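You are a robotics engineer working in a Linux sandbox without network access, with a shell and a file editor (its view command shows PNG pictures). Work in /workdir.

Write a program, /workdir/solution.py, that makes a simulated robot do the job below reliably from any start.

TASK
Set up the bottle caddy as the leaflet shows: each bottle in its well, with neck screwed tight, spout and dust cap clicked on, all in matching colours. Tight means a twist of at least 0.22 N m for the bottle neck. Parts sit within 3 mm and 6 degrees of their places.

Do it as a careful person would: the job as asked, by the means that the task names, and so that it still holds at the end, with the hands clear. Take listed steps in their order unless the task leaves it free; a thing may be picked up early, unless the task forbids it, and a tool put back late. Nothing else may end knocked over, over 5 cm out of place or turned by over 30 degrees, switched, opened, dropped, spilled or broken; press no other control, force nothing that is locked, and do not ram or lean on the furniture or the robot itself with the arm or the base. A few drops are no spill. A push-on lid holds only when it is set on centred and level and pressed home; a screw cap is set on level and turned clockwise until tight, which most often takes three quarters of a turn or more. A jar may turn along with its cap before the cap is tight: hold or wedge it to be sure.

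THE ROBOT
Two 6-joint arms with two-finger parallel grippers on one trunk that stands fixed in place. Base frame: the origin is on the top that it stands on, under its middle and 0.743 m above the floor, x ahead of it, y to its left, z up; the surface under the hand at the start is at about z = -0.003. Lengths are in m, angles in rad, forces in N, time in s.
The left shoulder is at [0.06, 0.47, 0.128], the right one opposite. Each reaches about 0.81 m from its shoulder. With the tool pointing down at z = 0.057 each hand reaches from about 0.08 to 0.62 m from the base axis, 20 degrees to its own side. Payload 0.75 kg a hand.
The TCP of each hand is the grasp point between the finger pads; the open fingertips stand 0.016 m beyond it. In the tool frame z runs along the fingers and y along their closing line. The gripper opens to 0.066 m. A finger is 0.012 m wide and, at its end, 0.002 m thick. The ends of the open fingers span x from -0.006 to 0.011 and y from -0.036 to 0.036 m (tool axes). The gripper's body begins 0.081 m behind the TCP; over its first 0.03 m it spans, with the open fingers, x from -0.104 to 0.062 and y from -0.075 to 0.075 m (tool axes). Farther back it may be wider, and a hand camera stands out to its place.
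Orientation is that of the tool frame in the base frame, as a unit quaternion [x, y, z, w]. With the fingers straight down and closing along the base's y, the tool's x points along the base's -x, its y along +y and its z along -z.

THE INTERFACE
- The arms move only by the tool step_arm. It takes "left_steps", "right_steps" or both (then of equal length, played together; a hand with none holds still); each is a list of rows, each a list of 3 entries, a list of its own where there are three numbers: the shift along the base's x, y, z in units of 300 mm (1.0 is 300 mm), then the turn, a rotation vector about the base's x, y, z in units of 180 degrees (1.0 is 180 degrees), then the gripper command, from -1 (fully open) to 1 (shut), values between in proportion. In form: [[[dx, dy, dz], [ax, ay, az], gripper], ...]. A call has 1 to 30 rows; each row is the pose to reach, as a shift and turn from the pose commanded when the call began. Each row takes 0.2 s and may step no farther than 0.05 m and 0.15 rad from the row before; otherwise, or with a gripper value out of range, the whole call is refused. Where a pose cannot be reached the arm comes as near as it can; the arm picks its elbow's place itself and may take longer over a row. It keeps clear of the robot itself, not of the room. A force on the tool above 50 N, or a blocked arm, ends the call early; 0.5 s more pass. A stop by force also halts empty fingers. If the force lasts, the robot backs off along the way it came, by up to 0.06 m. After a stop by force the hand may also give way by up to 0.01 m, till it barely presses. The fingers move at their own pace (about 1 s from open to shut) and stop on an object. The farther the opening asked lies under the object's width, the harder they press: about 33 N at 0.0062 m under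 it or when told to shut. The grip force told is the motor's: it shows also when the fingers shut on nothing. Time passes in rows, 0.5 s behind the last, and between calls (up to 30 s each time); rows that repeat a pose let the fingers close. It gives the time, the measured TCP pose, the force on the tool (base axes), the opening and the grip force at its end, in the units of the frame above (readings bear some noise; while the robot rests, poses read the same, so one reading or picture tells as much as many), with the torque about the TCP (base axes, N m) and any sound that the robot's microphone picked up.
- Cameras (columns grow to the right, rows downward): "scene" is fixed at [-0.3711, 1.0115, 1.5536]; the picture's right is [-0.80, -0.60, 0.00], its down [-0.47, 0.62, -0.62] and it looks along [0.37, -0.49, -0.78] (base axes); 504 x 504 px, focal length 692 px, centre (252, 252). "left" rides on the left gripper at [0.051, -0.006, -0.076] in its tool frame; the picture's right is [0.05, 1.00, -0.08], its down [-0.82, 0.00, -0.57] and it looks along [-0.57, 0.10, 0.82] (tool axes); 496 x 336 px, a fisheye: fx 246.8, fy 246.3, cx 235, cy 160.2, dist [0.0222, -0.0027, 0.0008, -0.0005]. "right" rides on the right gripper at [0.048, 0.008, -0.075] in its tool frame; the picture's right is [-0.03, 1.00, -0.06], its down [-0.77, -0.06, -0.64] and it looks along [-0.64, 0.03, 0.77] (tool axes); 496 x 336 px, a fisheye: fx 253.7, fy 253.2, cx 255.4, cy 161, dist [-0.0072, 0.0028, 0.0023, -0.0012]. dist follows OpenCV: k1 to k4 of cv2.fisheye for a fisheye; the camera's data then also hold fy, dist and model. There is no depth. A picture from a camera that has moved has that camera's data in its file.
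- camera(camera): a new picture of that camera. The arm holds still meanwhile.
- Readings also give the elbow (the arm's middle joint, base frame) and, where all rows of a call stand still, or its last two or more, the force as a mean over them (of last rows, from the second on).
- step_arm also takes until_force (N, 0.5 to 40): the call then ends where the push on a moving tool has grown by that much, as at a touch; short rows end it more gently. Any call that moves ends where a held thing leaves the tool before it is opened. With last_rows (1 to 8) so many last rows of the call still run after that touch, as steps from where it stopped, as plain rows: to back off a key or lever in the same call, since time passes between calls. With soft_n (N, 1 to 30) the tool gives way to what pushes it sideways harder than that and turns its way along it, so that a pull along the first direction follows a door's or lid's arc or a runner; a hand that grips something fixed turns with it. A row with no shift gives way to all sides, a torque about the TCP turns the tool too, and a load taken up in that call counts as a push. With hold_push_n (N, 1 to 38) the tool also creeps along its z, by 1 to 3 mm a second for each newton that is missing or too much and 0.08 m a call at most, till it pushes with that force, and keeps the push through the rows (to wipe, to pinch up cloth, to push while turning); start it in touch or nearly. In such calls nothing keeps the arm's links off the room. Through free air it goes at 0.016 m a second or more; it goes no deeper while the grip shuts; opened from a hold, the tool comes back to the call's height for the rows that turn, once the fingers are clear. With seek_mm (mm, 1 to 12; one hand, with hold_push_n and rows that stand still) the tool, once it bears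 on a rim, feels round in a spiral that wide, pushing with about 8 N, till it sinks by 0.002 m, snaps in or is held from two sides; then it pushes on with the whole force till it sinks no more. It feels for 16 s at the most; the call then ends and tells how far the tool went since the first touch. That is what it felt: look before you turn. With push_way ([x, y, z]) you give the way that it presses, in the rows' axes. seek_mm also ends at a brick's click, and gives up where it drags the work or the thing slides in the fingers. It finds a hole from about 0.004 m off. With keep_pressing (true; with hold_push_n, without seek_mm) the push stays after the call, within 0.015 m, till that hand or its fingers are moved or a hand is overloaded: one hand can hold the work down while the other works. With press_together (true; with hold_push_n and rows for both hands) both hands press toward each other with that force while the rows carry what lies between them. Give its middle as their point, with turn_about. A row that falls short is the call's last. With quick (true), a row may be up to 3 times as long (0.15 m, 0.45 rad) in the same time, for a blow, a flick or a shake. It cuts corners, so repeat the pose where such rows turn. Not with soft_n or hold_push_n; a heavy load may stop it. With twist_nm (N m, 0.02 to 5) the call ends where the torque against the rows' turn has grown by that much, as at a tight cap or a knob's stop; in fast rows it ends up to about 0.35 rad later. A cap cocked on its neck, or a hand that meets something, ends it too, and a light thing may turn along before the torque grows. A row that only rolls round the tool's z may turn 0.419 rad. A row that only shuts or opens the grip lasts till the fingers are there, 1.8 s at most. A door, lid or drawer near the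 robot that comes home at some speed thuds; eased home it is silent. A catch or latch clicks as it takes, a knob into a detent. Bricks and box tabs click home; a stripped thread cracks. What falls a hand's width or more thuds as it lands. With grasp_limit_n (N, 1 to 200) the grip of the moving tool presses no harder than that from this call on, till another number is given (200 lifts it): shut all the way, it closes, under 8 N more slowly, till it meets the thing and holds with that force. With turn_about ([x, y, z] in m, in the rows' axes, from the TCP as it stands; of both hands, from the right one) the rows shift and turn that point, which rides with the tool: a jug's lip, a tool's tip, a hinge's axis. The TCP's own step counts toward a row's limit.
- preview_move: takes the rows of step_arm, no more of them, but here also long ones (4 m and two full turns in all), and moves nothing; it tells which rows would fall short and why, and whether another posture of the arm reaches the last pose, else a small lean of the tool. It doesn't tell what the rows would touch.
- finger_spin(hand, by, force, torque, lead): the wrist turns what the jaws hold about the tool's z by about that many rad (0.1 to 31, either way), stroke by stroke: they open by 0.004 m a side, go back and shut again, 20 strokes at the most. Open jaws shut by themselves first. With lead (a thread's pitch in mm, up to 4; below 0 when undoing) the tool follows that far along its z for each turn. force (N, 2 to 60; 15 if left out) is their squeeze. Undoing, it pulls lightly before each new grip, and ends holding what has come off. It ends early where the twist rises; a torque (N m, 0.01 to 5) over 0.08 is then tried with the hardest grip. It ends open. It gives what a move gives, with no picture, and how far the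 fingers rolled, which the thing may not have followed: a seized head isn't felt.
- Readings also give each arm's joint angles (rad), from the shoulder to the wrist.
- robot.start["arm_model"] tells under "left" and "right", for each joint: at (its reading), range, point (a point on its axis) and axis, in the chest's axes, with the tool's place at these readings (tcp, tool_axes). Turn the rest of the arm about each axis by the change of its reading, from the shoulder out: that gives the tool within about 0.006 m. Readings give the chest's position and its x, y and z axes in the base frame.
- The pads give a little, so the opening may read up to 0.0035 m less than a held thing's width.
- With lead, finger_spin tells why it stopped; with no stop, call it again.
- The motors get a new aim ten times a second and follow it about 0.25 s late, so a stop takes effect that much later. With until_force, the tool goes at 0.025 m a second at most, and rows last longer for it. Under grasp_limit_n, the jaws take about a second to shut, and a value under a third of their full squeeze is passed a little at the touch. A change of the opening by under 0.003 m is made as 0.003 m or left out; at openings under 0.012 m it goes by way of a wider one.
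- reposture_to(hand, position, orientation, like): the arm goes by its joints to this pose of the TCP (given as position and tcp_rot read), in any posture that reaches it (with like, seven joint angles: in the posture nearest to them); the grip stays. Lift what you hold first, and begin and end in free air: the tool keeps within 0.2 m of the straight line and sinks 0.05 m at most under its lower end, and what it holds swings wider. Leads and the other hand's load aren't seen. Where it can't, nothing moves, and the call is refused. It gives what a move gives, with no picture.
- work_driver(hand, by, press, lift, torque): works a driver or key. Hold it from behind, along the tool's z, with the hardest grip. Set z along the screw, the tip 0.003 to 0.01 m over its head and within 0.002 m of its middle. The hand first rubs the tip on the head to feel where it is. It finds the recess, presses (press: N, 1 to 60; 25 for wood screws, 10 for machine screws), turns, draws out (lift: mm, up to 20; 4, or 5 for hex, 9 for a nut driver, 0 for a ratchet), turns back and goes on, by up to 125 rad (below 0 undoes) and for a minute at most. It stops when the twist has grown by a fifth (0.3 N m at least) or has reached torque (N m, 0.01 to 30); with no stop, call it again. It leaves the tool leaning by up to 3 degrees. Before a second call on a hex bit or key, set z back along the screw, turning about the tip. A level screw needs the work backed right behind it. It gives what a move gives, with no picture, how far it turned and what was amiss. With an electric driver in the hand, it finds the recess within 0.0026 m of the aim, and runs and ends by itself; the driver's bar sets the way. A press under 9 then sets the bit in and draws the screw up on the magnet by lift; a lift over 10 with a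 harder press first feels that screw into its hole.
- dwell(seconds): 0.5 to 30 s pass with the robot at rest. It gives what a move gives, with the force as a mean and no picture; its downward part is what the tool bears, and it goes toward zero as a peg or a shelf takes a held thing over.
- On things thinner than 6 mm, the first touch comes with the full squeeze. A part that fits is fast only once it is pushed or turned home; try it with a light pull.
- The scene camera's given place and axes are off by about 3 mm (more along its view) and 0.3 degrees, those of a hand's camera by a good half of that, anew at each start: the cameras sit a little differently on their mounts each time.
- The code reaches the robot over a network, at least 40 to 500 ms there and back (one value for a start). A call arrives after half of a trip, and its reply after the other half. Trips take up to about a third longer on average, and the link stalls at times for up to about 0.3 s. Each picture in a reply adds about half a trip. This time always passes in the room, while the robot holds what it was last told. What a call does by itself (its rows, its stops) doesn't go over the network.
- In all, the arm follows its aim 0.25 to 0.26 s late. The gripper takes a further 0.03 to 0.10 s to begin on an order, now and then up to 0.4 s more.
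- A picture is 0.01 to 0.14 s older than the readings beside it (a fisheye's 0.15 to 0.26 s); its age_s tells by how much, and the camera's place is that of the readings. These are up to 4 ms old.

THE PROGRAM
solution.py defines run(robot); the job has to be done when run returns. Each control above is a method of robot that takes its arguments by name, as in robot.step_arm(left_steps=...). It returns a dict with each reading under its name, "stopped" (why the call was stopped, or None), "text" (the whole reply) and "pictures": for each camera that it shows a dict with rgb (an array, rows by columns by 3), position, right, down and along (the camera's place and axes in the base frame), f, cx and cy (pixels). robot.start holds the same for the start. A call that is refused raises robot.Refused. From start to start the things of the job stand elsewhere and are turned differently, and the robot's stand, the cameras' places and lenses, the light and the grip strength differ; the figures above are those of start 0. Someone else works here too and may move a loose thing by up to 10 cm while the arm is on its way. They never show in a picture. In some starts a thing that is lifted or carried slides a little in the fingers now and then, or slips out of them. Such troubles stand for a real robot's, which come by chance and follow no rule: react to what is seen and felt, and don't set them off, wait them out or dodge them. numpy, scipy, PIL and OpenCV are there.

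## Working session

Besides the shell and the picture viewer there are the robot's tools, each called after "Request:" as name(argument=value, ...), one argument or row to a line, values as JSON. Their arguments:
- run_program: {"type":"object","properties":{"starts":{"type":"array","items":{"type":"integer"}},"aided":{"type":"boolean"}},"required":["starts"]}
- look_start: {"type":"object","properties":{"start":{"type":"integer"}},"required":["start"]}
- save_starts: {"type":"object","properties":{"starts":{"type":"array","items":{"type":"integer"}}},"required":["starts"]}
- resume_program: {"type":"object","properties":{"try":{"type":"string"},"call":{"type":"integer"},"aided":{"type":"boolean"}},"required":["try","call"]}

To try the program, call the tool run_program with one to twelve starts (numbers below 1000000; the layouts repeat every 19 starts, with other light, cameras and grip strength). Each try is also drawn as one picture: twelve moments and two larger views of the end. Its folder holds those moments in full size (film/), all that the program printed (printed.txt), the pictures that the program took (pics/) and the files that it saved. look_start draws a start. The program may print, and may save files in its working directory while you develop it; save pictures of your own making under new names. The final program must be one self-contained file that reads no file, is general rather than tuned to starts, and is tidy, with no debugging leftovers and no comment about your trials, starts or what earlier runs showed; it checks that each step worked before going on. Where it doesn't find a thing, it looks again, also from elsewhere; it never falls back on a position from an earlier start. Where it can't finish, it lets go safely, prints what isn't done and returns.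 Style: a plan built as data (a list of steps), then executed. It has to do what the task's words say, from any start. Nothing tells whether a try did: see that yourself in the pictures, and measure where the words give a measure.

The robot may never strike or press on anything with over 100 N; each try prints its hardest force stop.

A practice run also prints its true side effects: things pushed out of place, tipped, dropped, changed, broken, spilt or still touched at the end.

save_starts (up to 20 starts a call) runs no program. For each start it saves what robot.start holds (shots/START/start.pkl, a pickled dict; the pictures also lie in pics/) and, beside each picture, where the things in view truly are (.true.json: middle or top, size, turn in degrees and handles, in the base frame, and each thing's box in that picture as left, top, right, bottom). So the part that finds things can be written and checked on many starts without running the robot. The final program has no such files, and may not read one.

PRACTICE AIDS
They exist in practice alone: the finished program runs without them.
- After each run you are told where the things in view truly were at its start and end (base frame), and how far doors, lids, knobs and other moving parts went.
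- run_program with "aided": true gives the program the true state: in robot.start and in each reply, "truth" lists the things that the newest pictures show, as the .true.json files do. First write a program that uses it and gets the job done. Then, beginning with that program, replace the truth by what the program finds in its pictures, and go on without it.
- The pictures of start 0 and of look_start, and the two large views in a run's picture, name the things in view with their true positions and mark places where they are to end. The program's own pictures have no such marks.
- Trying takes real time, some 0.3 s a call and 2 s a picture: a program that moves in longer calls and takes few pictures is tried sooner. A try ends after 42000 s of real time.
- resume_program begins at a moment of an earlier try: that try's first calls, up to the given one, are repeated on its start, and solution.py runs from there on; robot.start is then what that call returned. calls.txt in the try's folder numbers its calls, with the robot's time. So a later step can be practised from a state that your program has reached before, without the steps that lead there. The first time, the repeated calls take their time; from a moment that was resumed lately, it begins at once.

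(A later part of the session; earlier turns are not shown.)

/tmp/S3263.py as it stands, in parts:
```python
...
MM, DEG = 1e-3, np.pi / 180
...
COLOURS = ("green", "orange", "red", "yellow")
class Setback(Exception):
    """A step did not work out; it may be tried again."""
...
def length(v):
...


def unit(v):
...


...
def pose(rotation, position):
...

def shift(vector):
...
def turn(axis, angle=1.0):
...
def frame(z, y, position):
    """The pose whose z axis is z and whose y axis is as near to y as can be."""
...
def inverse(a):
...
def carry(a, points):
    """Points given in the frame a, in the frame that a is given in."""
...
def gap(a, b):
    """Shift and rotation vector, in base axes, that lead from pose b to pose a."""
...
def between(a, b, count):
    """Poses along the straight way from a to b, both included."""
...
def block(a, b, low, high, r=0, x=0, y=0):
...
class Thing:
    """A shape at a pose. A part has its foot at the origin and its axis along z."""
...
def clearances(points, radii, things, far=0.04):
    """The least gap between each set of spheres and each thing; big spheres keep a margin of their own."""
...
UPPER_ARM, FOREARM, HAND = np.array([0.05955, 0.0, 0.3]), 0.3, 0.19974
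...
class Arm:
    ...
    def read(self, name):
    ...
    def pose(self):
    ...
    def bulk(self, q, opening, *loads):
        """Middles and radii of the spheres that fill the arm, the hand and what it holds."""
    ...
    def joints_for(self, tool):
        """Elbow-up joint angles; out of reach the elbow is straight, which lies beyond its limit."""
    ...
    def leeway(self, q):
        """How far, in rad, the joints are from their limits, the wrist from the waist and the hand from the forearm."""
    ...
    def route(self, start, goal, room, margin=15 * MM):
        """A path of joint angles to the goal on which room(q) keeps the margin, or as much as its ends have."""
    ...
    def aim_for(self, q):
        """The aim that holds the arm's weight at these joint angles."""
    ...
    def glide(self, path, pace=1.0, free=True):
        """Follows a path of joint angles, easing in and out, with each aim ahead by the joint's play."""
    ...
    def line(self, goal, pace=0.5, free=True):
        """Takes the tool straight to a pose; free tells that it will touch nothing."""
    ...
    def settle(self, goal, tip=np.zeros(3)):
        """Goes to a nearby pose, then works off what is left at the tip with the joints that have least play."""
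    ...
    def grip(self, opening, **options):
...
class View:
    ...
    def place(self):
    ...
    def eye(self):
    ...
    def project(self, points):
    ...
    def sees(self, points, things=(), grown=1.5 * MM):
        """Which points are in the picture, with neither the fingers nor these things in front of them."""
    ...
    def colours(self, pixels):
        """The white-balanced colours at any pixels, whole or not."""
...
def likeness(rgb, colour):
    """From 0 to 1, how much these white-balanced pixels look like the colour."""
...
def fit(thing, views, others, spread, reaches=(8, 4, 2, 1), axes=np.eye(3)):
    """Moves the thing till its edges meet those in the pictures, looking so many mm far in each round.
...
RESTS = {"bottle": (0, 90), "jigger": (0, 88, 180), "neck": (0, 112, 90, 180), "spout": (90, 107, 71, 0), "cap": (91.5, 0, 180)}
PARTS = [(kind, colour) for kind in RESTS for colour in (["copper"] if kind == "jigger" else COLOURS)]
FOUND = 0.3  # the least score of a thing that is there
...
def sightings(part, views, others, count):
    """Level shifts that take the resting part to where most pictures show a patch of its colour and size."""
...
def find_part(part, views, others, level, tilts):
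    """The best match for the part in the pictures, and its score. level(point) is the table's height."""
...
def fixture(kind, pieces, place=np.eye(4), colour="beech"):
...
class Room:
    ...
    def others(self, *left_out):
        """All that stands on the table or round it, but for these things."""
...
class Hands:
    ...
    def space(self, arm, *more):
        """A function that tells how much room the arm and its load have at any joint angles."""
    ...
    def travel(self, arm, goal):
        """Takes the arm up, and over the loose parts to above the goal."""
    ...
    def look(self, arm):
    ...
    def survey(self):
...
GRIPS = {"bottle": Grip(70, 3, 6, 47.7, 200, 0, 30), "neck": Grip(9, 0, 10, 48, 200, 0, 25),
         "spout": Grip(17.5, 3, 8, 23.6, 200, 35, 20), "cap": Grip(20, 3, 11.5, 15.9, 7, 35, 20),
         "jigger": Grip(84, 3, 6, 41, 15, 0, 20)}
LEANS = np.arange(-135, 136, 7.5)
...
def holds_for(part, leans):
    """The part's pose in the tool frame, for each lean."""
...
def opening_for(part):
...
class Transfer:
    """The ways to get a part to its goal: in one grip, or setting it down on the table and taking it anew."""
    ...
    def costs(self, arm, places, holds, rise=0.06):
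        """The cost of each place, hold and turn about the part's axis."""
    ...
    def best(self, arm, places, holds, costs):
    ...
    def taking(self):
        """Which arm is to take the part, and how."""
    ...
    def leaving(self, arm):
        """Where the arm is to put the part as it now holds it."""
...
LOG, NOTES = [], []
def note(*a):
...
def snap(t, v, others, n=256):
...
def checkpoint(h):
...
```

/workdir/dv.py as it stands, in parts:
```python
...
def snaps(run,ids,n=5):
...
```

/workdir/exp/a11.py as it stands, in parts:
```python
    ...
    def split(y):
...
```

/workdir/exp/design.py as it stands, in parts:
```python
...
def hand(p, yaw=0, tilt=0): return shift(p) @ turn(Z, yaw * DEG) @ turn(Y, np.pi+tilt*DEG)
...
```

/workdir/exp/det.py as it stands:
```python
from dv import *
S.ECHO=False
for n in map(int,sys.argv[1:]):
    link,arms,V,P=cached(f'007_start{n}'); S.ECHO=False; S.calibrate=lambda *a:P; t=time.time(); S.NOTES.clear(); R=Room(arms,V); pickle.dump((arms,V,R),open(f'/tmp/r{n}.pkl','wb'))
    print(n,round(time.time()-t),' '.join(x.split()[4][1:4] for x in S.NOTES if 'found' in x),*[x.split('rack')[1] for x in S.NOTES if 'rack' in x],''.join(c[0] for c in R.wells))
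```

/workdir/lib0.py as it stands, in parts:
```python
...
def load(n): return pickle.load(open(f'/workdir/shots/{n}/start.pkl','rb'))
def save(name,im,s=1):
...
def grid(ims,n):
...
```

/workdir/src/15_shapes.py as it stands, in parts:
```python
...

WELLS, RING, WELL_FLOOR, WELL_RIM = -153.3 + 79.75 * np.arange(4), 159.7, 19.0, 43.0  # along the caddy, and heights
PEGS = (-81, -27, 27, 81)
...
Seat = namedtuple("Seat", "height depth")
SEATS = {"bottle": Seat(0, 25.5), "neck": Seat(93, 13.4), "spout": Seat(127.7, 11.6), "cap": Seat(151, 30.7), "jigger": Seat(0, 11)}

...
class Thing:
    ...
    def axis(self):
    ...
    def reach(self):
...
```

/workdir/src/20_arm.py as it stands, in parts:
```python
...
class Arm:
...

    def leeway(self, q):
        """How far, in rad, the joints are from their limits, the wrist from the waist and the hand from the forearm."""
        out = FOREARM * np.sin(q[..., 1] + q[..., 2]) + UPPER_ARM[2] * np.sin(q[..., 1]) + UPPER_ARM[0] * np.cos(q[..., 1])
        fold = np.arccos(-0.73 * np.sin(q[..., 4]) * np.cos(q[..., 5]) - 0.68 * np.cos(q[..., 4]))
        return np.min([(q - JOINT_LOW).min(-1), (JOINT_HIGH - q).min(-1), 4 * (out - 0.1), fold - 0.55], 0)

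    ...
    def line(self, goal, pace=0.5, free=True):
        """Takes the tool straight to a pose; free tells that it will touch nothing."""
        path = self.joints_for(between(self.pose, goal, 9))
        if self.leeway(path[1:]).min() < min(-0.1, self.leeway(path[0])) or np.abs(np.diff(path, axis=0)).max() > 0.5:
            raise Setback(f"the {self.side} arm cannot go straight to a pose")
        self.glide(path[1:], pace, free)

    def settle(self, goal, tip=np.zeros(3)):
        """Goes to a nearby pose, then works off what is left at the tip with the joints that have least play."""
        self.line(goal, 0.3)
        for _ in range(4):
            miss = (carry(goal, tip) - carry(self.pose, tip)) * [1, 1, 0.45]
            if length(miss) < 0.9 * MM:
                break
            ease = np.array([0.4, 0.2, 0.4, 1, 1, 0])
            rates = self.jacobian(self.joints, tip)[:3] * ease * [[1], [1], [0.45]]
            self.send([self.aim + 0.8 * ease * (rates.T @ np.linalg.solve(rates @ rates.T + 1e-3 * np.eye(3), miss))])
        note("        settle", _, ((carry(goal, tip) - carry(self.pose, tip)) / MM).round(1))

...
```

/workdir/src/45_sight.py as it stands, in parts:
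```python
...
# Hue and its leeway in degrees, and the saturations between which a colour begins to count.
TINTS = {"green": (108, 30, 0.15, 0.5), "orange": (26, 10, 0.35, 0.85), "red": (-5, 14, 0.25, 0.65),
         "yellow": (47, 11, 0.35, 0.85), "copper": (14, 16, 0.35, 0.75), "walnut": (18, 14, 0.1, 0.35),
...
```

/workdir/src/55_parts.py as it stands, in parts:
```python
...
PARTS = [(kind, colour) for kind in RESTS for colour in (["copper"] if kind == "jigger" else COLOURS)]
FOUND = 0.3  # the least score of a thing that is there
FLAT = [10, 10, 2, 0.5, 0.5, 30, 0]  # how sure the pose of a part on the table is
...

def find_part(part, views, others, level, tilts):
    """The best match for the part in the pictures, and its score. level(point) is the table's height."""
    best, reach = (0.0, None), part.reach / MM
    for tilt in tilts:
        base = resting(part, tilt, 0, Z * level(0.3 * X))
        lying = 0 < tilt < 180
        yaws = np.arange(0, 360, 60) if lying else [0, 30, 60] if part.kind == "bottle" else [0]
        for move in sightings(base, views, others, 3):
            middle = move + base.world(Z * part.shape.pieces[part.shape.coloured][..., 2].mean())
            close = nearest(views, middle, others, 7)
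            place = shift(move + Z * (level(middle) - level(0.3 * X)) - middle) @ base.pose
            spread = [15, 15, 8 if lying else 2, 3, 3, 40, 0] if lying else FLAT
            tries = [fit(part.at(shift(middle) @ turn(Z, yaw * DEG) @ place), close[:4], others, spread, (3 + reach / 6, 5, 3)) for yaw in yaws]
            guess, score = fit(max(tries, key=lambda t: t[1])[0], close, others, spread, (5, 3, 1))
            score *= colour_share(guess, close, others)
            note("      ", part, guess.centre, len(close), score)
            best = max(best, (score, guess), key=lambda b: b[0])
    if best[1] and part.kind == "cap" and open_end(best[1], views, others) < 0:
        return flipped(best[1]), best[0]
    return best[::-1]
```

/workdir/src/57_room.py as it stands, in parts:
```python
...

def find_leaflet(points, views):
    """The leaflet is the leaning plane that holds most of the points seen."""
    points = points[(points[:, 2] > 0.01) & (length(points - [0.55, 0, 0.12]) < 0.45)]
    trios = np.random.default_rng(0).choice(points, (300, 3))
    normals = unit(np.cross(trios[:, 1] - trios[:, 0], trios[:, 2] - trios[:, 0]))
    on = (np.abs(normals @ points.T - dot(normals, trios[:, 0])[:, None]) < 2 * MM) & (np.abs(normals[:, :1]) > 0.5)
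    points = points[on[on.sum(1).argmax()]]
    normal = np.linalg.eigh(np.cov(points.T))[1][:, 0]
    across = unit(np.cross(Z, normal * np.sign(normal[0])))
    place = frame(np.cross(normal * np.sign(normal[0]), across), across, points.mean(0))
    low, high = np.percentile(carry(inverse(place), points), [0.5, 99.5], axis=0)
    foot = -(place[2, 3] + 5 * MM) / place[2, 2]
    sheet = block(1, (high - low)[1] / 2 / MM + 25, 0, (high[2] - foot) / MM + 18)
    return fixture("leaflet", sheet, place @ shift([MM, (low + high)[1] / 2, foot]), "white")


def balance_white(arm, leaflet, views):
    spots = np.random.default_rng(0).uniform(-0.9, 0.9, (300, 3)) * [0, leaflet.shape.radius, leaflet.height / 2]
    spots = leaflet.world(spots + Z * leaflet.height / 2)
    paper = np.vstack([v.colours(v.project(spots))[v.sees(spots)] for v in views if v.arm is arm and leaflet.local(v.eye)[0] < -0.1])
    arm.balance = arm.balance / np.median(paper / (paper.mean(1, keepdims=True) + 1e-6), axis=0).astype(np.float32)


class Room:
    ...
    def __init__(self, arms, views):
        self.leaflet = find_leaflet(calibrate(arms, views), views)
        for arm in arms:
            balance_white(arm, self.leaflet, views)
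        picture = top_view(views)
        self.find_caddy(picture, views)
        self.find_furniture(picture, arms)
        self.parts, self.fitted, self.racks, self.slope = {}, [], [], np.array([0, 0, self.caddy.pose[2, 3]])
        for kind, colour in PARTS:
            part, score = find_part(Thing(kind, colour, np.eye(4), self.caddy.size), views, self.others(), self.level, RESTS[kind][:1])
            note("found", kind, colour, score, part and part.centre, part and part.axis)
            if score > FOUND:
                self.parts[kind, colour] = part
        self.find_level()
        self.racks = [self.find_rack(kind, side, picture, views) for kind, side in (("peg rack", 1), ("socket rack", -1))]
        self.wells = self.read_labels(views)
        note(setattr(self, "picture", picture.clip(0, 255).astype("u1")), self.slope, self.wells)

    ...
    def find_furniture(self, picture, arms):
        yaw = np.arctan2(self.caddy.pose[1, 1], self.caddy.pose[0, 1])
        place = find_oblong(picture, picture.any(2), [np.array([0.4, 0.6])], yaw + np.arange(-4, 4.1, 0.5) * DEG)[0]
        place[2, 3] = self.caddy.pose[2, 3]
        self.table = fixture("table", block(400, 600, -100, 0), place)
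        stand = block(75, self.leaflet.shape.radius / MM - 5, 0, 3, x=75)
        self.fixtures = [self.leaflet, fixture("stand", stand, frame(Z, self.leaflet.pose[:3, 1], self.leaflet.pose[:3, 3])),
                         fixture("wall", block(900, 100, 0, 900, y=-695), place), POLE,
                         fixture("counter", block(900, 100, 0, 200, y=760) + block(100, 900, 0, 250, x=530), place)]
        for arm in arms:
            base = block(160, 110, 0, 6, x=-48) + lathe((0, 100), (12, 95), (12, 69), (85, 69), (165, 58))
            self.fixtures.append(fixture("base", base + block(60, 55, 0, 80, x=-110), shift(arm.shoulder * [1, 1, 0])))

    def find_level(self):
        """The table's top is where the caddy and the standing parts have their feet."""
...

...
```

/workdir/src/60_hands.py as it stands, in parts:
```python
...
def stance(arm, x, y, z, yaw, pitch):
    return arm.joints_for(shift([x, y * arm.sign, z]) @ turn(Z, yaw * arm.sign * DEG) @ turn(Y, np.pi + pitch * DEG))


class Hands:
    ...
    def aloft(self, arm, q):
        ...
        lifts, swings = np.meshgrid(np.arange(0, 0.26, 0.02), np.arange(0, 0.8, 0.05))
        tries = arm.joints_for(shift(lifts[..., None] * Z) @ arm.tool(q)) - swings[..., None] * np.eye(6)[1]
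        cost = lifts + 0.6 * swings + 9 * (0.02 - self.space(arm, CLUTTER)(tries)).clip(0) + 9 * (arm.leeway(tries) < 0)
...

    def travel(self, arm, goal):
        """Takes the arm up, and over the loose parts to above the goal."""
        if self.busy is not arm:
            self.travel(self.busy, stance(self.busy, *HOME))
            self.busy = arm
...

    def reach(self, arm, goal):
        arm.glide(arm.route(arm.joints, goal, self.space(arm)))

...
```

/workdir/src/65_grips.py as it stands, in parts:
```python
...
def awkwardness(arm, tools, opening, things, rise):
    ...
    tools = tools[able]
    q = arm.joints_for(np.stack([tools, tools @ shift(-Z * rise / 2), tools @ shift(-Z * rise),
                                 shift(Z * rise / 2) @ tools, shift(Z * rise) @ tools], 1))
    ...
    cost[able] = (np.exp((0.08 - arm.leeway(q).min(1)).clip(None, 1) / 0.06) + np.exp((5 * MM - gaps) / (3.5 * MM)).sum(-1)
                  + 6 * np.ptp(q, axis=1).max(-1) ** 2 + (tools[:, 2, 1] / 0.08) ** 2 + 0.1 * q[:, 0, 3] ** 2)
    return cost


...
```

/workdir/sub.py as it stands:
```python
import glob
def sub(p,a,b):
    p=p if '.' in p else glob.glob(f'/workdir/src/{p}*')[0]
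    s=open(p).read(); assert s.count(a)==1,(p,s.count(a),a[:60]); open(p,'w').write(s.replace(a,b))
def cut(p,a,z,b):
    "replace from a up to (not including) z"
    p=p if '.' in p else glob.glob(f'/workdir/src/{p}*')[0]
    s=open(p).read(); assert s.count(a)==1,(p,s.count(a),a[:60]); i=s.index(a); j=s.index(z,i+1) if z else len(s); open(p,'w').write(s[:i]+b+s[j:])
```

View /workdir/v/t.png

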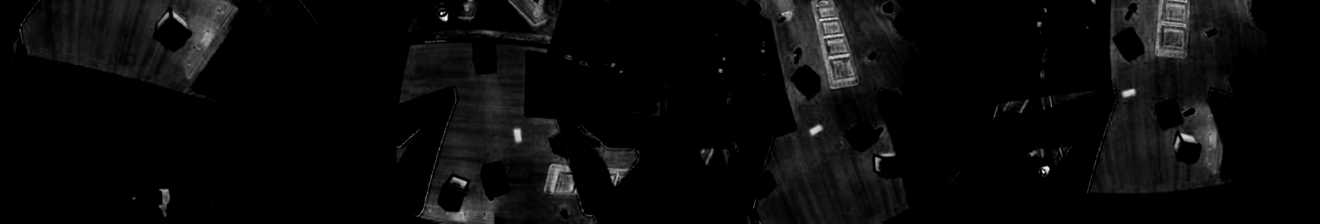

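```bash
cd /workdir && python3 - <<'E'
from sub import *
sub('15','-153.3 + 79.75 * np.arange(4), 159.7, 19.0, 43.0','-153.2 + 79.65 * np.arange(4), 159.3, 19.0, 43.3')
sub('45','"orange": (26, 10,','"orange": (27, 11,')
sub('55','sightings(base, views, others, 3):\n','sightings(base, views, others, count):\n            if best[0] > SURE:\n                break\n')
sub('55','def find_part(part, views, others, level, tilts):','def find_part(part, views, others, level, tilts, count):')
sub('55','FOUND = 0.3  # the least score of a thing that is there','FOUND, SURE = 0.3, 0.58  # the least score of a thing that is there, and a score that no other thing reaches')
cut('57','        for kind, colour in PARTS:','        self.find_level()','''        self.find_parts(views, SURE, 3)
        self.find_parts(views, FOUND, 9)
''')
sub('57','''    def find_level(self):''','''    def find_parts(self, views, least, count, rests=1):
        """Adds the missing parts that these views show, trying so many places and ways of resting for each."""
        for kind, colour in [key for key in PARTS if key not in self.parts]:
            part = Thing(kind, colour, np.eye(4), self.caddy.size)
            part, score = find_part(part, views, self.others(), self.level, RESTS[kind][:rests], count)
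            note("found", kind, colour, score, part and part.centre, part and part.axis)
            if score > least:
                self.parts[kind, colour] = part

    def find_level(self):''')
cut('57','''    low, high = np.percentile(carry''','def balance_white','''    low, high = np.percentile(carry(inverse(place), points), [0.5, 99.5], axis=0)
    foot = -(place[2, 3] + 5 * MM) / place[2, 2]
    right, left = [paper_edge(place @ shift(Z * foot), views, y + way * np.arange(-5, 45) * MM) for y, way in ((low[1], -1), (high[1], 1))]
    sheet = block(1, (left - right) / 2 / MM + 2, 0, (high[2] - foot) / MM + 18)
    note("leaflet", (low[1] - right) / MM, (left - high[1]) / MM, (left - right) / MM)
    return fixture("leaflet", sheet, place @ shift([MM, (left + right) / 2, foot]), "white")


''')
sub('57','def find_leaflet(','''def paper_edge(place, views, sideways):
    """At which of these places along its foot the upright white sheet ends."""
    spots = carry(place, (np.outer(sideways, Y)[:, None] + np.outer(np.arange(10, 110, 5), Z * MM)).reshape(-1, 3))
    seen = np.array([view.sees(spots) & (length(view.eye - spots) < 0.5) for view in views])
    white = np.array([likeness(view.colours(view.project(spots)), "white") for view in views])
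    share = np.divide(*[np.reshape(tally, (len(views), len(sideways), -1)).sum((0, 2)) for tally in (white * seen, seen + 1e-9)])
    return sideways[2 + np.argmax(share[:-4] - np.maximum.accumulate(share[::-1])[::-1][4:])]


def find_leaflet(''')
sub('57','self.leaflet.shape.radius / MM - 5','self.leaflet.shape.radius / MM')
sub('exp/det.py',"print(n,round(time.time()-t),","print(n,round(time.time()-t),S.NOTES[0][4:],round(R.caddy.size,3),")
sub('exp/det.py',"*[x.split('rack')[1] for x in S.NOTES if 'rack' in x],","")
E
rm /tmp/c_*; (./py exp/det.py 0 1 2 3 4 & ./py exp/det.py 5 6 7 8 9; wait); cat > /tmp/t.py <<'E'
from dv import *
arms,V,R=pickle.load(open('/tmp/r2.pkl','rb')); b=R.parts['bottle','red']; T=Transfer(R,arms,b); a=arms[0]
print(b.pose.round(3)[:3]); C=T.costs(a,[b.pose],T.holds)[0]
for l,s in zip(*np.unravel_index(np.argsort(C.ravel())[:4],C.shape)):
    t=b.pose@T.spins[s]@inverse(T.holds[l]); q=a.joints_for(np.array([t,t@shift(-Z*.06),shift(Z*.06)@t])); g=clearances(*a.bulk(q,.06),T.things)
    print(LEANS[l],s,C[l,s].round(1),a.leeway(q).round(2),[(x.kind,(k/MM).round()) for x,k in zip(T.things,g.T) if k.min()<.015])
E
./py /tmp/t.py
```

```text
0 19 leaflet 16 13 429.9 0.996 .77 .85 .58 .74 .76 .83 .10 .83 .76 .82 .86 .77 .67 .91 .87 .41 .64 .78 .41 gory
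1 21 leaflet 14 14 394.5 0.914 .65 .68 .71 .77 .74 .85 .77 .93 .85 .88 .55 .89 .75 .91 .87 .96 .68 .55 gory
2 20 leaflet 12 16 447.8 1.01 .81 .71 .73 .64 .69 .74 .66 .83 .74 .78 .66 .75 .62 .76 .78 .85 .39 .39 gory
3 21 leaflet 17 10 393.1 1.018 .74 .86 .72 .62 .78 .91 .86 .85 .74 .90 .86 .45 .75 .83 .90 .94 .86 .45 gory
4 21 leaflet 14 12 398.5 1.062 .82 .68 .87 .75 .61 .84 .83 .89 .80 .90 .78 .87 .70 .92 .88 .90 .80 gory
5 21 leaflet 13 15 425.4 0.936 .83 .78 .76 .71 .85 .89 .84 .65 .86 .87 .63 .83 .80 .93 .93 .92 .85 gory
6 21 leaflet 21 14 445.3 0.94 .71 .61 .78 .63 .79 .80 .85 .85 .81 .73 .80 .86 .49 .88 .74 .49 .84 .49 .49 gory
7 20 leaflet 13 13 421.5 1.062 .74 .74 .70 .73 .81 .93 .82 .89 .82 .81 .81 .87 .75 .38 .83 .97 .77 .38 gory
8 23 leaflet 15 16 442.1 0.948 .62 .60 .69 .63 .89 .85 .86 .93 .84 .87 .83 .87 .77 .90 .90 .90 .85 gory
9 34 leaflet 18 13 427.3 1.008 .69 .47 .75 .67 .62 .64 .81 .77 .56 .88 .53 .82 .42 .80 .52 .87 .56 .47 .56 .53 .42 .55 .56 gory
[[ 0.261 -0.965  0.004  0.61 ]
 [ 0.965  0.261  0.013  0.311]
 [-0.014  0.     1.    -0.005]]
52.5 0 82.5 [ 0.09 -0.18 -0.03] []
-52.5 2 82.5 [ 0.1  -0.18 -0.03] []
45.0 0 82.6 [ 0.14 -0.18 -0.04] []
-45.0 2 82.6 [ 0.15 -0.18 -0.04] []
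```

```bash
cd /workdir && python3 - <<'E'
from sub import *
sub('20','    def leeway(self, q):','''    def within_reach(self, tool):
        """The pose, drawn toward the shoulder as far as the arm's length demands."""
        wrist = tool[..., :3, 3] - HAND * tool[..., :3, 2] - self.shoulder - self.footing
        return shift(unit(wrist) * (0.6005 - length(wrist)).clip(None, 0)[..., None]) @ tool

    def leeway(self, q):''')
sub('20','path = self.joints_for(between(self.pose, goal, 9))','path = self.joints_for(between(self.pose, self.within_reach(goal), 9))')
cut('65','    q = arm.joints_for(np.stack([tools','    gaps = ','''    ways = np.stack([tools, tools @ shift(-Z * rise / 2), tools @ shift(-Z * rise),
                     shift(Z * rise / 2) @ tools, shift(Z * rise) @ tools], 1)
    q = arm.joints_for(arm.within_reach(ways))
    short = length((arm.within_reach(ways) - ways)[..., :3, 3]) @ [1 / MM, 0.1 / MM, 0.03 / MM, 0.1 / MM, 0.03 / MM]
''')
sub('65','+ 6 * np.ptp','+ short ** 2 + 6 * np.ptp')
sub('60','''    def travel(self, arm, goal):
        """Takes the arm up, and over the loose parts to above the goal."""
''','''    def travel(self, arm, tool):
        """Takes the arm up, and over the loose parts to above a pose."""
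        goal = arm.joints_for(arm.within_reach(tool))
''')
sub('60','''    def reach(self, arm, goal):
        arm.glide(arm.route(arm.joints, goal, self.space(arm)))''','''    def reach(self, arm, tool):
        arm.glide(arm.route(arm.joints, arm.joints_for(arm.within_reach(tool)), self.space(arm)))''')
sub('60','''    return arm.joints_for(shift([x, y * arm.sign, z]) @ turn(Z, yaw * arm.sign * DEG) @ turn(Y, np.pi + pitch * DEG))''','''    return shift([x, y * arm.sign, z]) @ turn(Z, yaw * arm.sign * DEG) @ turn(Y, np.pi + pitch * DEG)''')
sub('60','arm.joints_for(shift(lifts[..., None] * Z) @ arm.tool(q))','arm.joints_for(arm.within_reach(shift(lifts[..., None] * Z) @ arm.tool(q)))')
sub('20','''        self.line(goal, 0.3)
        for _''','''        goal = self.within_reach(goal)
        self.line(goal, 0.3)
        for _''')
E
cat > src/70_handling.py <<'E'
# ---------------------------------------------------------------- taking and leaving parts

IN_HAND = [3, 0.4, 3, 0.3, 8, 0.3, 0]  # how sure the pose of a part between the pads is, in the tool's axes


class Handling(Hands):
    """Finds, takes, carries and sets down parts."""

    def refit(self, thing, views, others, spread, reaches=(4, 2, 1), axes=np.eye(3)):
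        """The thing's pose as these views show it."""
        found, score = fit(thing, views, others, spread, reaches, axes)
        note("    refit", thing, len(views), round(score, 2), ((found.centre - thing.centre) @ axes / MM).round(1), (gap(found.pose, thing.pose)[1] @ axes / DEG).round(1), snap(found, views[-1], others))
        if score < FOUND / 2:
            raise Setback(f"the {thing} is not where it should be")
        return found.pose if thing.kind in ("bottle", "caddy") else frame(found.axis, thing.pose[:3, 1], found.pose[:3, 3])

    def close_in(self, arm, part, grip):
        """Brings the open fingers round the part, correcting the way by pictures."""
        arm.opening = opening_for(part)
        self.travel(arm, part.pose @ grip @ shift(-Z * 0.06))
        views, others = [self.look(arm)], self.room.others(part)
        spread = [6, 6, 3, 0.1, 0.1, 10, 0] if abs(part.axis[2]) > 0.98 else [6, 6, 3, 2, 2, 15, 0]
        part.pose = self.refit(part, views, others, spread, (12, 6, 3, 1))
        self.reach(arm, part.pose @ grip @ shift(-Z * 0.06))
        for back in (0.025, 0.0):
            views.append(self.look(arm))
            part.pose = self.refit(part, views[1:], others, spread)
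            arm.settle(part.pose @ grip @ shift(-Z * back))
        part.pose = self.refit(part, [views[-1], self.look(arm)], others, spread)
        if length(gap(part.pose @ grip, arm.pose)[0]) > 2 * MM:
            arm.settle(part.pose @ grip)

    def take(self, part, choice):
        arm, part.pose = choice.arm, choice.place
        self.close_in(arm, part, choice.grip)
        arm.grip(0.0, grasp_limit_n=GRIPS[part.kind].squeeze)
        arm.load, arm.hold = part, inverse(choice.grip)
        note("    took", part, arm.width / MM, GRIPS[part.kind].width * part.size, arm.read("grasp_force"))
        arm.line(shift(Z * 0.05) @ arm.pose)
        self.check_hold(arm, self.look(arm))

    def check_hold(self, arm, view):
        """Measures how the part sits in the hand."""
        part = arm.load
        if arm.width < 0.6 * GRIPS[part.kind].width * MM:
            raise Setback(f"the {part} is not in the hand")
        part.pose = self.refit(part, [view], [], IN_HAND, (4, 2, 1, 0.6), view.tool[:3, :3])
        view.hold = arm.hold = inverse(view.tool) @ part.pose

    def let_go(self, arm):
        """Opens the fingers and draws them back."""
        part, arm.load = arm.load, None
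        part.pose = arm.pose @ arm.hold
        arm.grip(opening_for(part))
        arm.line(arm.pose @ shift(-Z * 0.04))

    def lower(self, arm, goal):
        """Lowers the tool to a pose in short steps, till it trails behind them. Returns how far above it that is."""
        for left in np.arange(0, (arm.pose - goal)[2, 3] - 2 * MM, 5 * MM)[::-1]:
            arm.line(shift(Z * left) @ goal, 0.15, free=False)
            note("      lower", left / MM, ((arm.pose - goal)[:3, 3] / MM).round(1), arm.read("force"))
            if (arm.pose - goal)[2, 3] > left + 3.5 * MM:
                break
        return (arm.pose - goal)[2, 3]

    def put_down(self, arm, choice):
        tool = choice.place @ choice.grip
        self.travel(arm, shift(Z * 0.03) @ tool)
        self.reach(arm, shift(Z * 0.03) @ tool)
        arm.line(shift(Z * 0.007) @ tool)
        self.lower(arm, shift(-Z * 0.003) @ tool)
        self.let_go(arm)

    def fetch(self, part):
        """Gets the part into a hand that can take it to its seat. Returns how."""
        for _ in range(4):
            transfer = Transfer(self.room, self.arms, part)
            if self.busy.load is not part:
                self.take(part, transfer.taking())
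            choice = transfer.leaving(self.busy)
            if np.allclose(choice.place, self.room.seat(part)):
                return choice
            self.put_down(self.busy, choice)
        raise Setback(f"no hand got the {part} in a fitting grip")

    def line_up(self, choice):
        """Brings the held part to just above what takes it. Returns the seat as this hand sees it."""
        arm, part = choice.arm, choice.arm.load
        base, others = self.room.base(part)
        seat, depth = choice.place @ choice.grip @ arm.hold, SEATS[part.kind].depth * MM * part.size
        offset, views = inverse(base.pose) @ seat, []
        self.travel(arm, seat @ shift(Z * (depth + 0.03)) @ inverse(arm.hold))
        self.reach(arm, seat @ shift(Z * (depth + 0.03)) @ inverse(arm.hold))
        for height in (0.014, 0.004):
            views.append(self.look(arm))
            self.check_hold(arm, views[-1])
            seat = self.refit(base, views, others, [4, 4, 3, 0.15, 0.15, 2, 0], (6, 3, 1.5, 1)) @ offset
            arm.settle(seat @ shift(Z * (depth + height)) @ inverse(arm.hold), arm.hold[:3, 3])
        note(self.refit(base, [self.look(arm)], others, [4, 4, 3, 0.15, 0.15, 2, 0], (6, 3, 1.5, 1)) is None)
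        return seat
E
cat > exp/e6.py <<'E'
def experiment(robot):
    h = Handling(robot); h.survey(); note(checkpoint(h))
    for kind, colour in [(k, c) for k in ("bottle", "neck") for c in COLOURS][:6]:
        try:
            part = h.room.parts[kind, colour]; note("STEP", part)
            c = h.fetch(part); arm = c.arm; seat = h.line_up(c)
            note("    in", h.lower(arm, seat @ shift(-Z * 0.003) @ inverse(arm.hold)) / MM - 3)
            h.let_go(arm); part.pose = seat
            part.pose = h.refit(part, [h.look(arm)], h.room.others(part), [3, 3, 9, 2, 2, 3, 0], (9, 5, 2, 1))
            if kind == "neck":
                T = Transfer(h.room, h.arms, part); H = holds_for(part, np.zeros(1)); part.pose = pose(seat[:3, :3], part.pose[:3, 3])
                c = min([T.best(a, [part.pose], H, T.costs(a, [part.pose], H, 0.03)) for a in h.arms], key=lambda c: c.cost); arm = c.arm
                h.close_in(arm, part, c.grip); note(checkpoint(h)); p0 = arm.pose
                r = h.link("finger_spin", hand=arm.side, by=12.0, force=15, torque=0.3, lead=3.0); arm.aim = arm.aim_for(arm.joints)
                note("    spun", gap(arm.pose, p0), arm.width, r["stopped"])
                arm.line(arm.pose @ shift(-Z * 0.04))
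                h.refit(part, [h.look(arm)], h.room.others(part), [3, 3, 9, 2, 2, 3, 0], (9, 5, 2, 1))
            part.pose = h.room.seat(part); h.room.fitted.append(part)
            note(checkpoint(h))
        except Setback as e:
            print(part, str(e)[:80]); note("SETBACK", e)
            if h.busy.load: break
E
sed -i 's/"bottle": Seat(0, 25.5)/"bottle": Seat(0, 24.3)/' src/15_shapes.py; python3 build.py exp/e6.py;  ./py exp/pl.py 2
```

```text
1459 lines
2 42 bg:l0(0) bo:l0(0) br:l23(4) by:r0(0) ng:r38(5) no:l23(3) nr:r0(1) ny:r7(1) sg:r60(4) so:r38(2) sr:r60(3) sy:r45(2) cg:l-97(11)l45(2) co:l75(7) cr:l113(10)l45(2) cy:l68(16) jc:l-22(6)r15(1)
```

Request:
run_program(
  starts=[4,0,10],
  aided=true,
)

```text
start 4: the program ran to its end; ended at 367 s after 222 calls; force stops 0; side effects: pb lime neck is still touched; picture: runs/012_start4/film.png
truly, at the start (base frame, m): lime bottle middle [0.549, 0.468, 0.054], turned 155.0 degrees; orange bottle middle [0.447, 0.275, 0.054], turned 54.0 degrees; hibiscus bottle middle [0.589, 0.264, 0.054], turned -151.0 degrees; agave bottle middle [0.419, -0.002, 0.054], turned -9.0 degrees; copper jigger middle [0.182, -0.057, 0.043], turned 99.0 degrees; bottle neck middle [0.527, -0.433, 0.022], turned -64.0 degrees; pour spout middle [0.228, -0.474, 0.009], turned 11.0 degrees; dust cap middle [0.17, 0.253, 0.005], turned 85.0 degrees; bottle neck middle [0.275, -0.58, 0.022], turned -72.0 degrees; pour spout middle [0.31, -0.477, 0.01], turned -15.0 degrees; dust cap middle [0.303, 0.212, 0.005], turned 75.0 degrees; bottle neck middle [0.558, -0.301, 0.022], turned -5.0 degrees; pour spout middle [0.323, -0.296, 0.01], turned 157.0 degrees; dust cap middle [0.538, 0.324, 0.005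], turned 110.0 degrees; bottle neck middle [0.078, -0.284, 0.022], turned 168.0 degrees; pour spout middle [0.082, -0.218, 0.01], turned 177.0 degrees
truly, at the end (base frame, m): lime bottle middle [0.301, 0.127, 0.074], turned 89.0 degrees; orange bottle middle [0.3, 0.043, 0.074], turned -91.0 degrees; hibiscus bottle middle [0.297, -0.041, 0.074], turned 179.0 degrees; agave bottle middle [0.296, -0.125, 0.074], turned -1.0 degrees; copper jigger middle [0.182, -0.057, 0.043], turned 99.0 degrees; bottle neck middle [0.301, 0.128, 0.18], turned -33.0 degrees; pour spout middle [0.228, -0.474, 0.009], turned 11.0 degrees; dust cap middle [0.17, 0.253, 0.005], turned 85.0 degrees; bottle neck middle [0.275, -0.58, 0.022], turned -72.0 degrees; pour spout middle [0.31, -0.477, 0.01], turned -15.0 degrees; dust cap middle [0.303, 0.212, 0.005], turned 75.0 degrees; pour spout middle [0.323, -0.296, 0.01], turned 157.0 degrees; dust cap middle [0.538, 0.324, 0.005], turned 110.0 degrees; bottle neck middle [0.078, -0.284, 0.022], turned 168.0 degrees; pour spout middle [0.082, -0.218, 0.01], turned 177.0 degrees; dust cap middle [0.195, 0.469, 0.005], turned -162.0 degrees
green neck the green bottle is not where it should be

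start 0: the program ran to its end; ended at 345 s after 220 calls; force stops 0; side effects: pb lime neck is still touched; picture: runs/012_start0/film.png
truly, at the start (base frame, m): lime bottle middle [0.436, 0.065, 0.051], turned 85.0 degrees; orange bottle middle [0.33, 0.37, 0.051], turned -161.0 degrees; hibiscus bottle middle [0.445, 0.364, 0.051], turned -136.0 degrees; agave bottle middle [0.391, 0.244, 0.051], turned -57.0 degrees; copper jigger middle [0.186, -0.244, 0.04], turned 82.0 degrees; bottle neck middle [0.235, -0.508, 0.02], turned 48.0 degrees; pour spout middle [0.509, -0.292, 0.009], turned -11.0 degrees; dust cap middle [0.348, 0.467, 0.004], turned 94.0 degrees; bottle neck middle [0.222, -0.303, 0.02], turned -142.0 degrees; pour spout middle [0.395, -0.142, 0.009], turned 1.0 degrees; dust cap middle [0.16, 0.051, 0.004], turned -116.0 degrees; bottle neck middle [0.423, -0.019, 0.02], turned 168.0 degrees; pour spout middle [0.301, -0.305, 0.009], turned -14.0 degrees; dust cap middle [0.508, 0.472, 0.004], turned 119.0 degrees; bottle neck middle [0.172, -0.09, 0.02], turned -154.0 degrees; dust cap middle [0.406, 0.486, 0.004], turned -166.0 degrees
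truly, at the end (base frame, m): lime bottle middle [0.321, 0.151, 0.069], turned 89.0 degrees; orange bottle middle [0.319, 0.071, 0.069], turned 89.0 degrees; hibiscus bottle middle [0.318, -0.008, 0.069], turned 179.0 degrees; agave bottle middle [0.315, -0.086, 0.069], turned -1.0 degrees; copper jigger middle [0.186, -0.244, 0.04], turned 82.0 degrees; bottle neck middle [0.322, 0.151, 0.176], turned -147.0 degrees; pour spout middle [0.509, -0.292, 0.009], turned -11.0 degrees; dust cap middle [0.348, 0.467, 0.004], turned 94.0 degrees; bottle neck middle [0.222, -0.303, 0.02], turned -142.0 degrees; pour spout middle [0.395, -0.142, 0.009], turned 1.0 degrees; dust cap middle [0.16, 0.051, 0.004], turned -116.0 degrees; bottle neck middle [0.423, -0.019, 0.02], turned 168.0 degrees; pour spout middle [0.301, -0.305, 0.009], turned -14.0 degrees; dust cap middle [0.508, 0.472, 0.004], turned 119.0 degrees; bottle neck middle [0.172, -0.09, 0.02], turned -154.0 degrees; pour spout middle [0.439, -0.491, 0.009], turned -19.0 degrees
green neck the green bottle is not where it should be

start 10: the program ran to its end; ended at 514 s after 281 calls; force stops 0; side effects: pb orange neck is still touched; picture: runs/012_start10/film.png
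truly, at the start (base frame, m): lime bottle middle [0.144, 0.354, 0.047], turned 106.0 degrees; orange bottle middle [0.438, -0.021, 0.047], turned -101.0 degrees; hibiscus bottle middle [0.464, 0.424, 0.047], turned -50.0 degrees; agave bottle middle [0.332, 0.369, 0.047], turned 91.0 degrees; copper jigger middle [0.125, -0.104, 0.037], turned 171.0 degrees; bottle neck middle [0.286, -0.454, 0.015], turned 8.0 degrees; pour spout middle [0.168, -0.299, 0.003], turned -107.0 degrees; dust cap middle [0.439, 0.326, -0.001], turned 122.0 degrees; bottle neck middle [0.272, -0.285, 0.015], turned -27.0 degrees; pour spout middle [0.382, -0.22, 0.003], turned 117.0 degrees; dust cap middle [0.153, 0.09, -0.001], turned -135.0 degrees; bottle neck middle [0.358, -0.326, 0.015], turned -132.0 degrees; pour spout middle [0.352, -0.464, 0.003], turned 88.0 degrees; dust cap middle [0.49, 0.341, -0.001], turned 138.0 degrees; pour spout middle [0.413, 0.108, 0.003], turned -155.0 degrees; dust cap middle [0.351, 0.532, -0.001], turned 135.0 degrees
truly, at the end (base frame, m): lime bottle middle [0.313, 0.182, 0.067], turned -177.0 degrees; orange bottle middle [0.315, 0.099, 0.067], turned 2.0 degrees; hibiscus bottle middle [0.317, 0.015, 0.067], turned -179.0 degrees; agave bottle middle [0.32, -0.067, 0.067], turned -177.0 degrees; copper jigger middle [0.125, -0.104, 0.037], turned 171.0 degrees; bottle neck middle [0.313, 0.182, 0.136], turned -83.0 degrees; pour spout middle [0.168, -0.299, 0.003], turned -107.0 degrees; dust cap middle [0.439, 0.326, -0.001], turned 122.0 degrees; bottle neck middle [0.318, 0.098, 0.177], turned -112.0 degrees; pour spout middle [0.382, -0.22, 0.003], turned 117.0 degrees; dust cap middle [0.153, 0.09, -0.001], turned -135.0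 degrees; bottle neck middle [0.358, -0.326, 0.015], turned -132.0 degrees; pour spout middle [0.352, -0.464, 0.003], turned 88.0 degrees; dust cap middle [0.49, 0.341, -0.001], turned 138.0 degrees; bottle neck middle [0.582, -0.204, 0.015], turned -67.0 degrees; pour spout middle [0.413, 0.108, 0.003], turned -155.0 degrees
orange neck the orange bottle is not where it should be
```

```bash
cd /workdir && grep -h " in " runs/012*/notes.txt | tr '\n' ' '; sed -n '/STEP green neck/,/STEP orange/p' runs/012_start10/notes.txt | grep -v glide | cut -c1-330; cat > /tmp/t.py <<'E'
from dv import *
ims=[]
for r in ('012_start4','012_start0','012_start10'):
    s=pickle.load(open(f'runs/{r}/snaps.pkl','rb')); ims+=snaps(r,[len(s)-2,len(s)-1])
ids=[int(l.split('#')[1]) for l in open('runs/012_start10/notes.txt').read().split('STEP green neck')[1].split('STEP')[0].splitlines() if '#' in l]
save('t',grid(ims[:6]+snaps('012_start10',ids[-10:-6]+ids[-5:]),5))
E
./py /tmp/t.py
```

```text
[105]     in 1.568 [134]     in 3.231 [166]     in 3.703 [200]     in 4.037 [95]     in 3.335 [145]     in 10.66 [176]     in 5.94 [214]     in 4.046 [242]     in 13.04 [102]     in 2.501 [134]     in 3.542 [168]     in 3.063 [199]     in 3.962 [217] STEP green neck
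[217]     choice green neck [inf, 6.3]
[220]     refit green neck 1 0.67 [-0.1  0.9  1.2] [ 0.  -0.  -0.4] #44
[222]     refit green neck 1 0.77 [-0.1  0.3  0.2] [ 0.  -0.   6.2] #45
[224]         settle 1 [0.3 0.1 0.7]
[225]     refit green neck 2 0.75 [-0.1 -0.4  0. ] [ 0.  -0.   7.1] #46
[226]         settle 0 [-0.  -0.8 -0.6]
[227]     refit green neck 2 0.69 [-0.1 -0.  -0. ] [-0. -0.  1.] #47
[228]     took green neck 48.9 50.19 33.0
[230]     refit green neck 1 0.73 [0.1 0.1 0.3] [ 0.1 -1.4 -0.1] #48
[230]     choice green neck [4.3]
[234]     refit green neck 1 0.7 [ 0.1 -0.1  0.1] [ 0.1 -0.  -0. ] #49
[234]     refit green bottle 1 0.59 [-0.5 -2.   3.8] [-0. -0.  1.] #50
[237]         settle 2 [-0.3  0.6  0.5]
[238]     refit green neck 1 0.7 [-0.1  0.   0. ] [ 0.  0. -0.] #51
[238]     refit green bottle 2 0.73 [-0.7 -2.5  4.7] [-0.1 -0.1  1.1] #52
[239]         settle 0 [0.2 0.5 0.1]
[240]     refit green bottle 1 0.77 [-0.5 -2.2  4.4] [-0.  -0.1  1.2] #53
[240] False
[241]       lower 15 [ 0.3  0.2 14.9] [3.7 8.5 2.5]
[242]       lower 10 [ 0.   0.3 16. ] [ 3.7 11.4  3.3]
[242]     in 13.04
[245]     refit green neck 1 0.75 [-0.3  1.3  5.2] [ 0.1 -0.8 -0. ] #54
[248]     refit green neck 1 0.67 [0.3 1.2 0.5] [-0.   0.   0.3] #55
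[250]     refit green neck 1 0.62 [ 0.1 -0.1  0.5] [-0.   0.   0.2] #56
[255]         settle 3 [ 0.9 -0.5  1.7]
[256]     refit green neck 2 0.64 [0.1 0.1 0. ] [-0. -0. -1.] #57
[257]         settle 0 [ 0.1  0.1 -0.2]
[258]     refit green neck 2 0.55 [ 0.3  0.2 -0. ] [-0.  -0.  -0.2] #58
[258] checkpoint 258
[259]    robot: finger_spin ['fingers rolled: 9.844', 'strokes: 5', 'stopped: the twist at the wrist rose to the torque asked for']
[259]     spun (array([ 0.0018, -0.0001, -0.0012]), array([ 0.012 ,  0.0066, -0.3076])) 0.0657 the twist at the wrist rose to the torque asked for
[261]     refit green neck 1 0.67 [-0.6  0.6 -6.6] [-0.3  0.1 -0.2] #59
[261] checkpoint 261
[261] STEP orange neck
```

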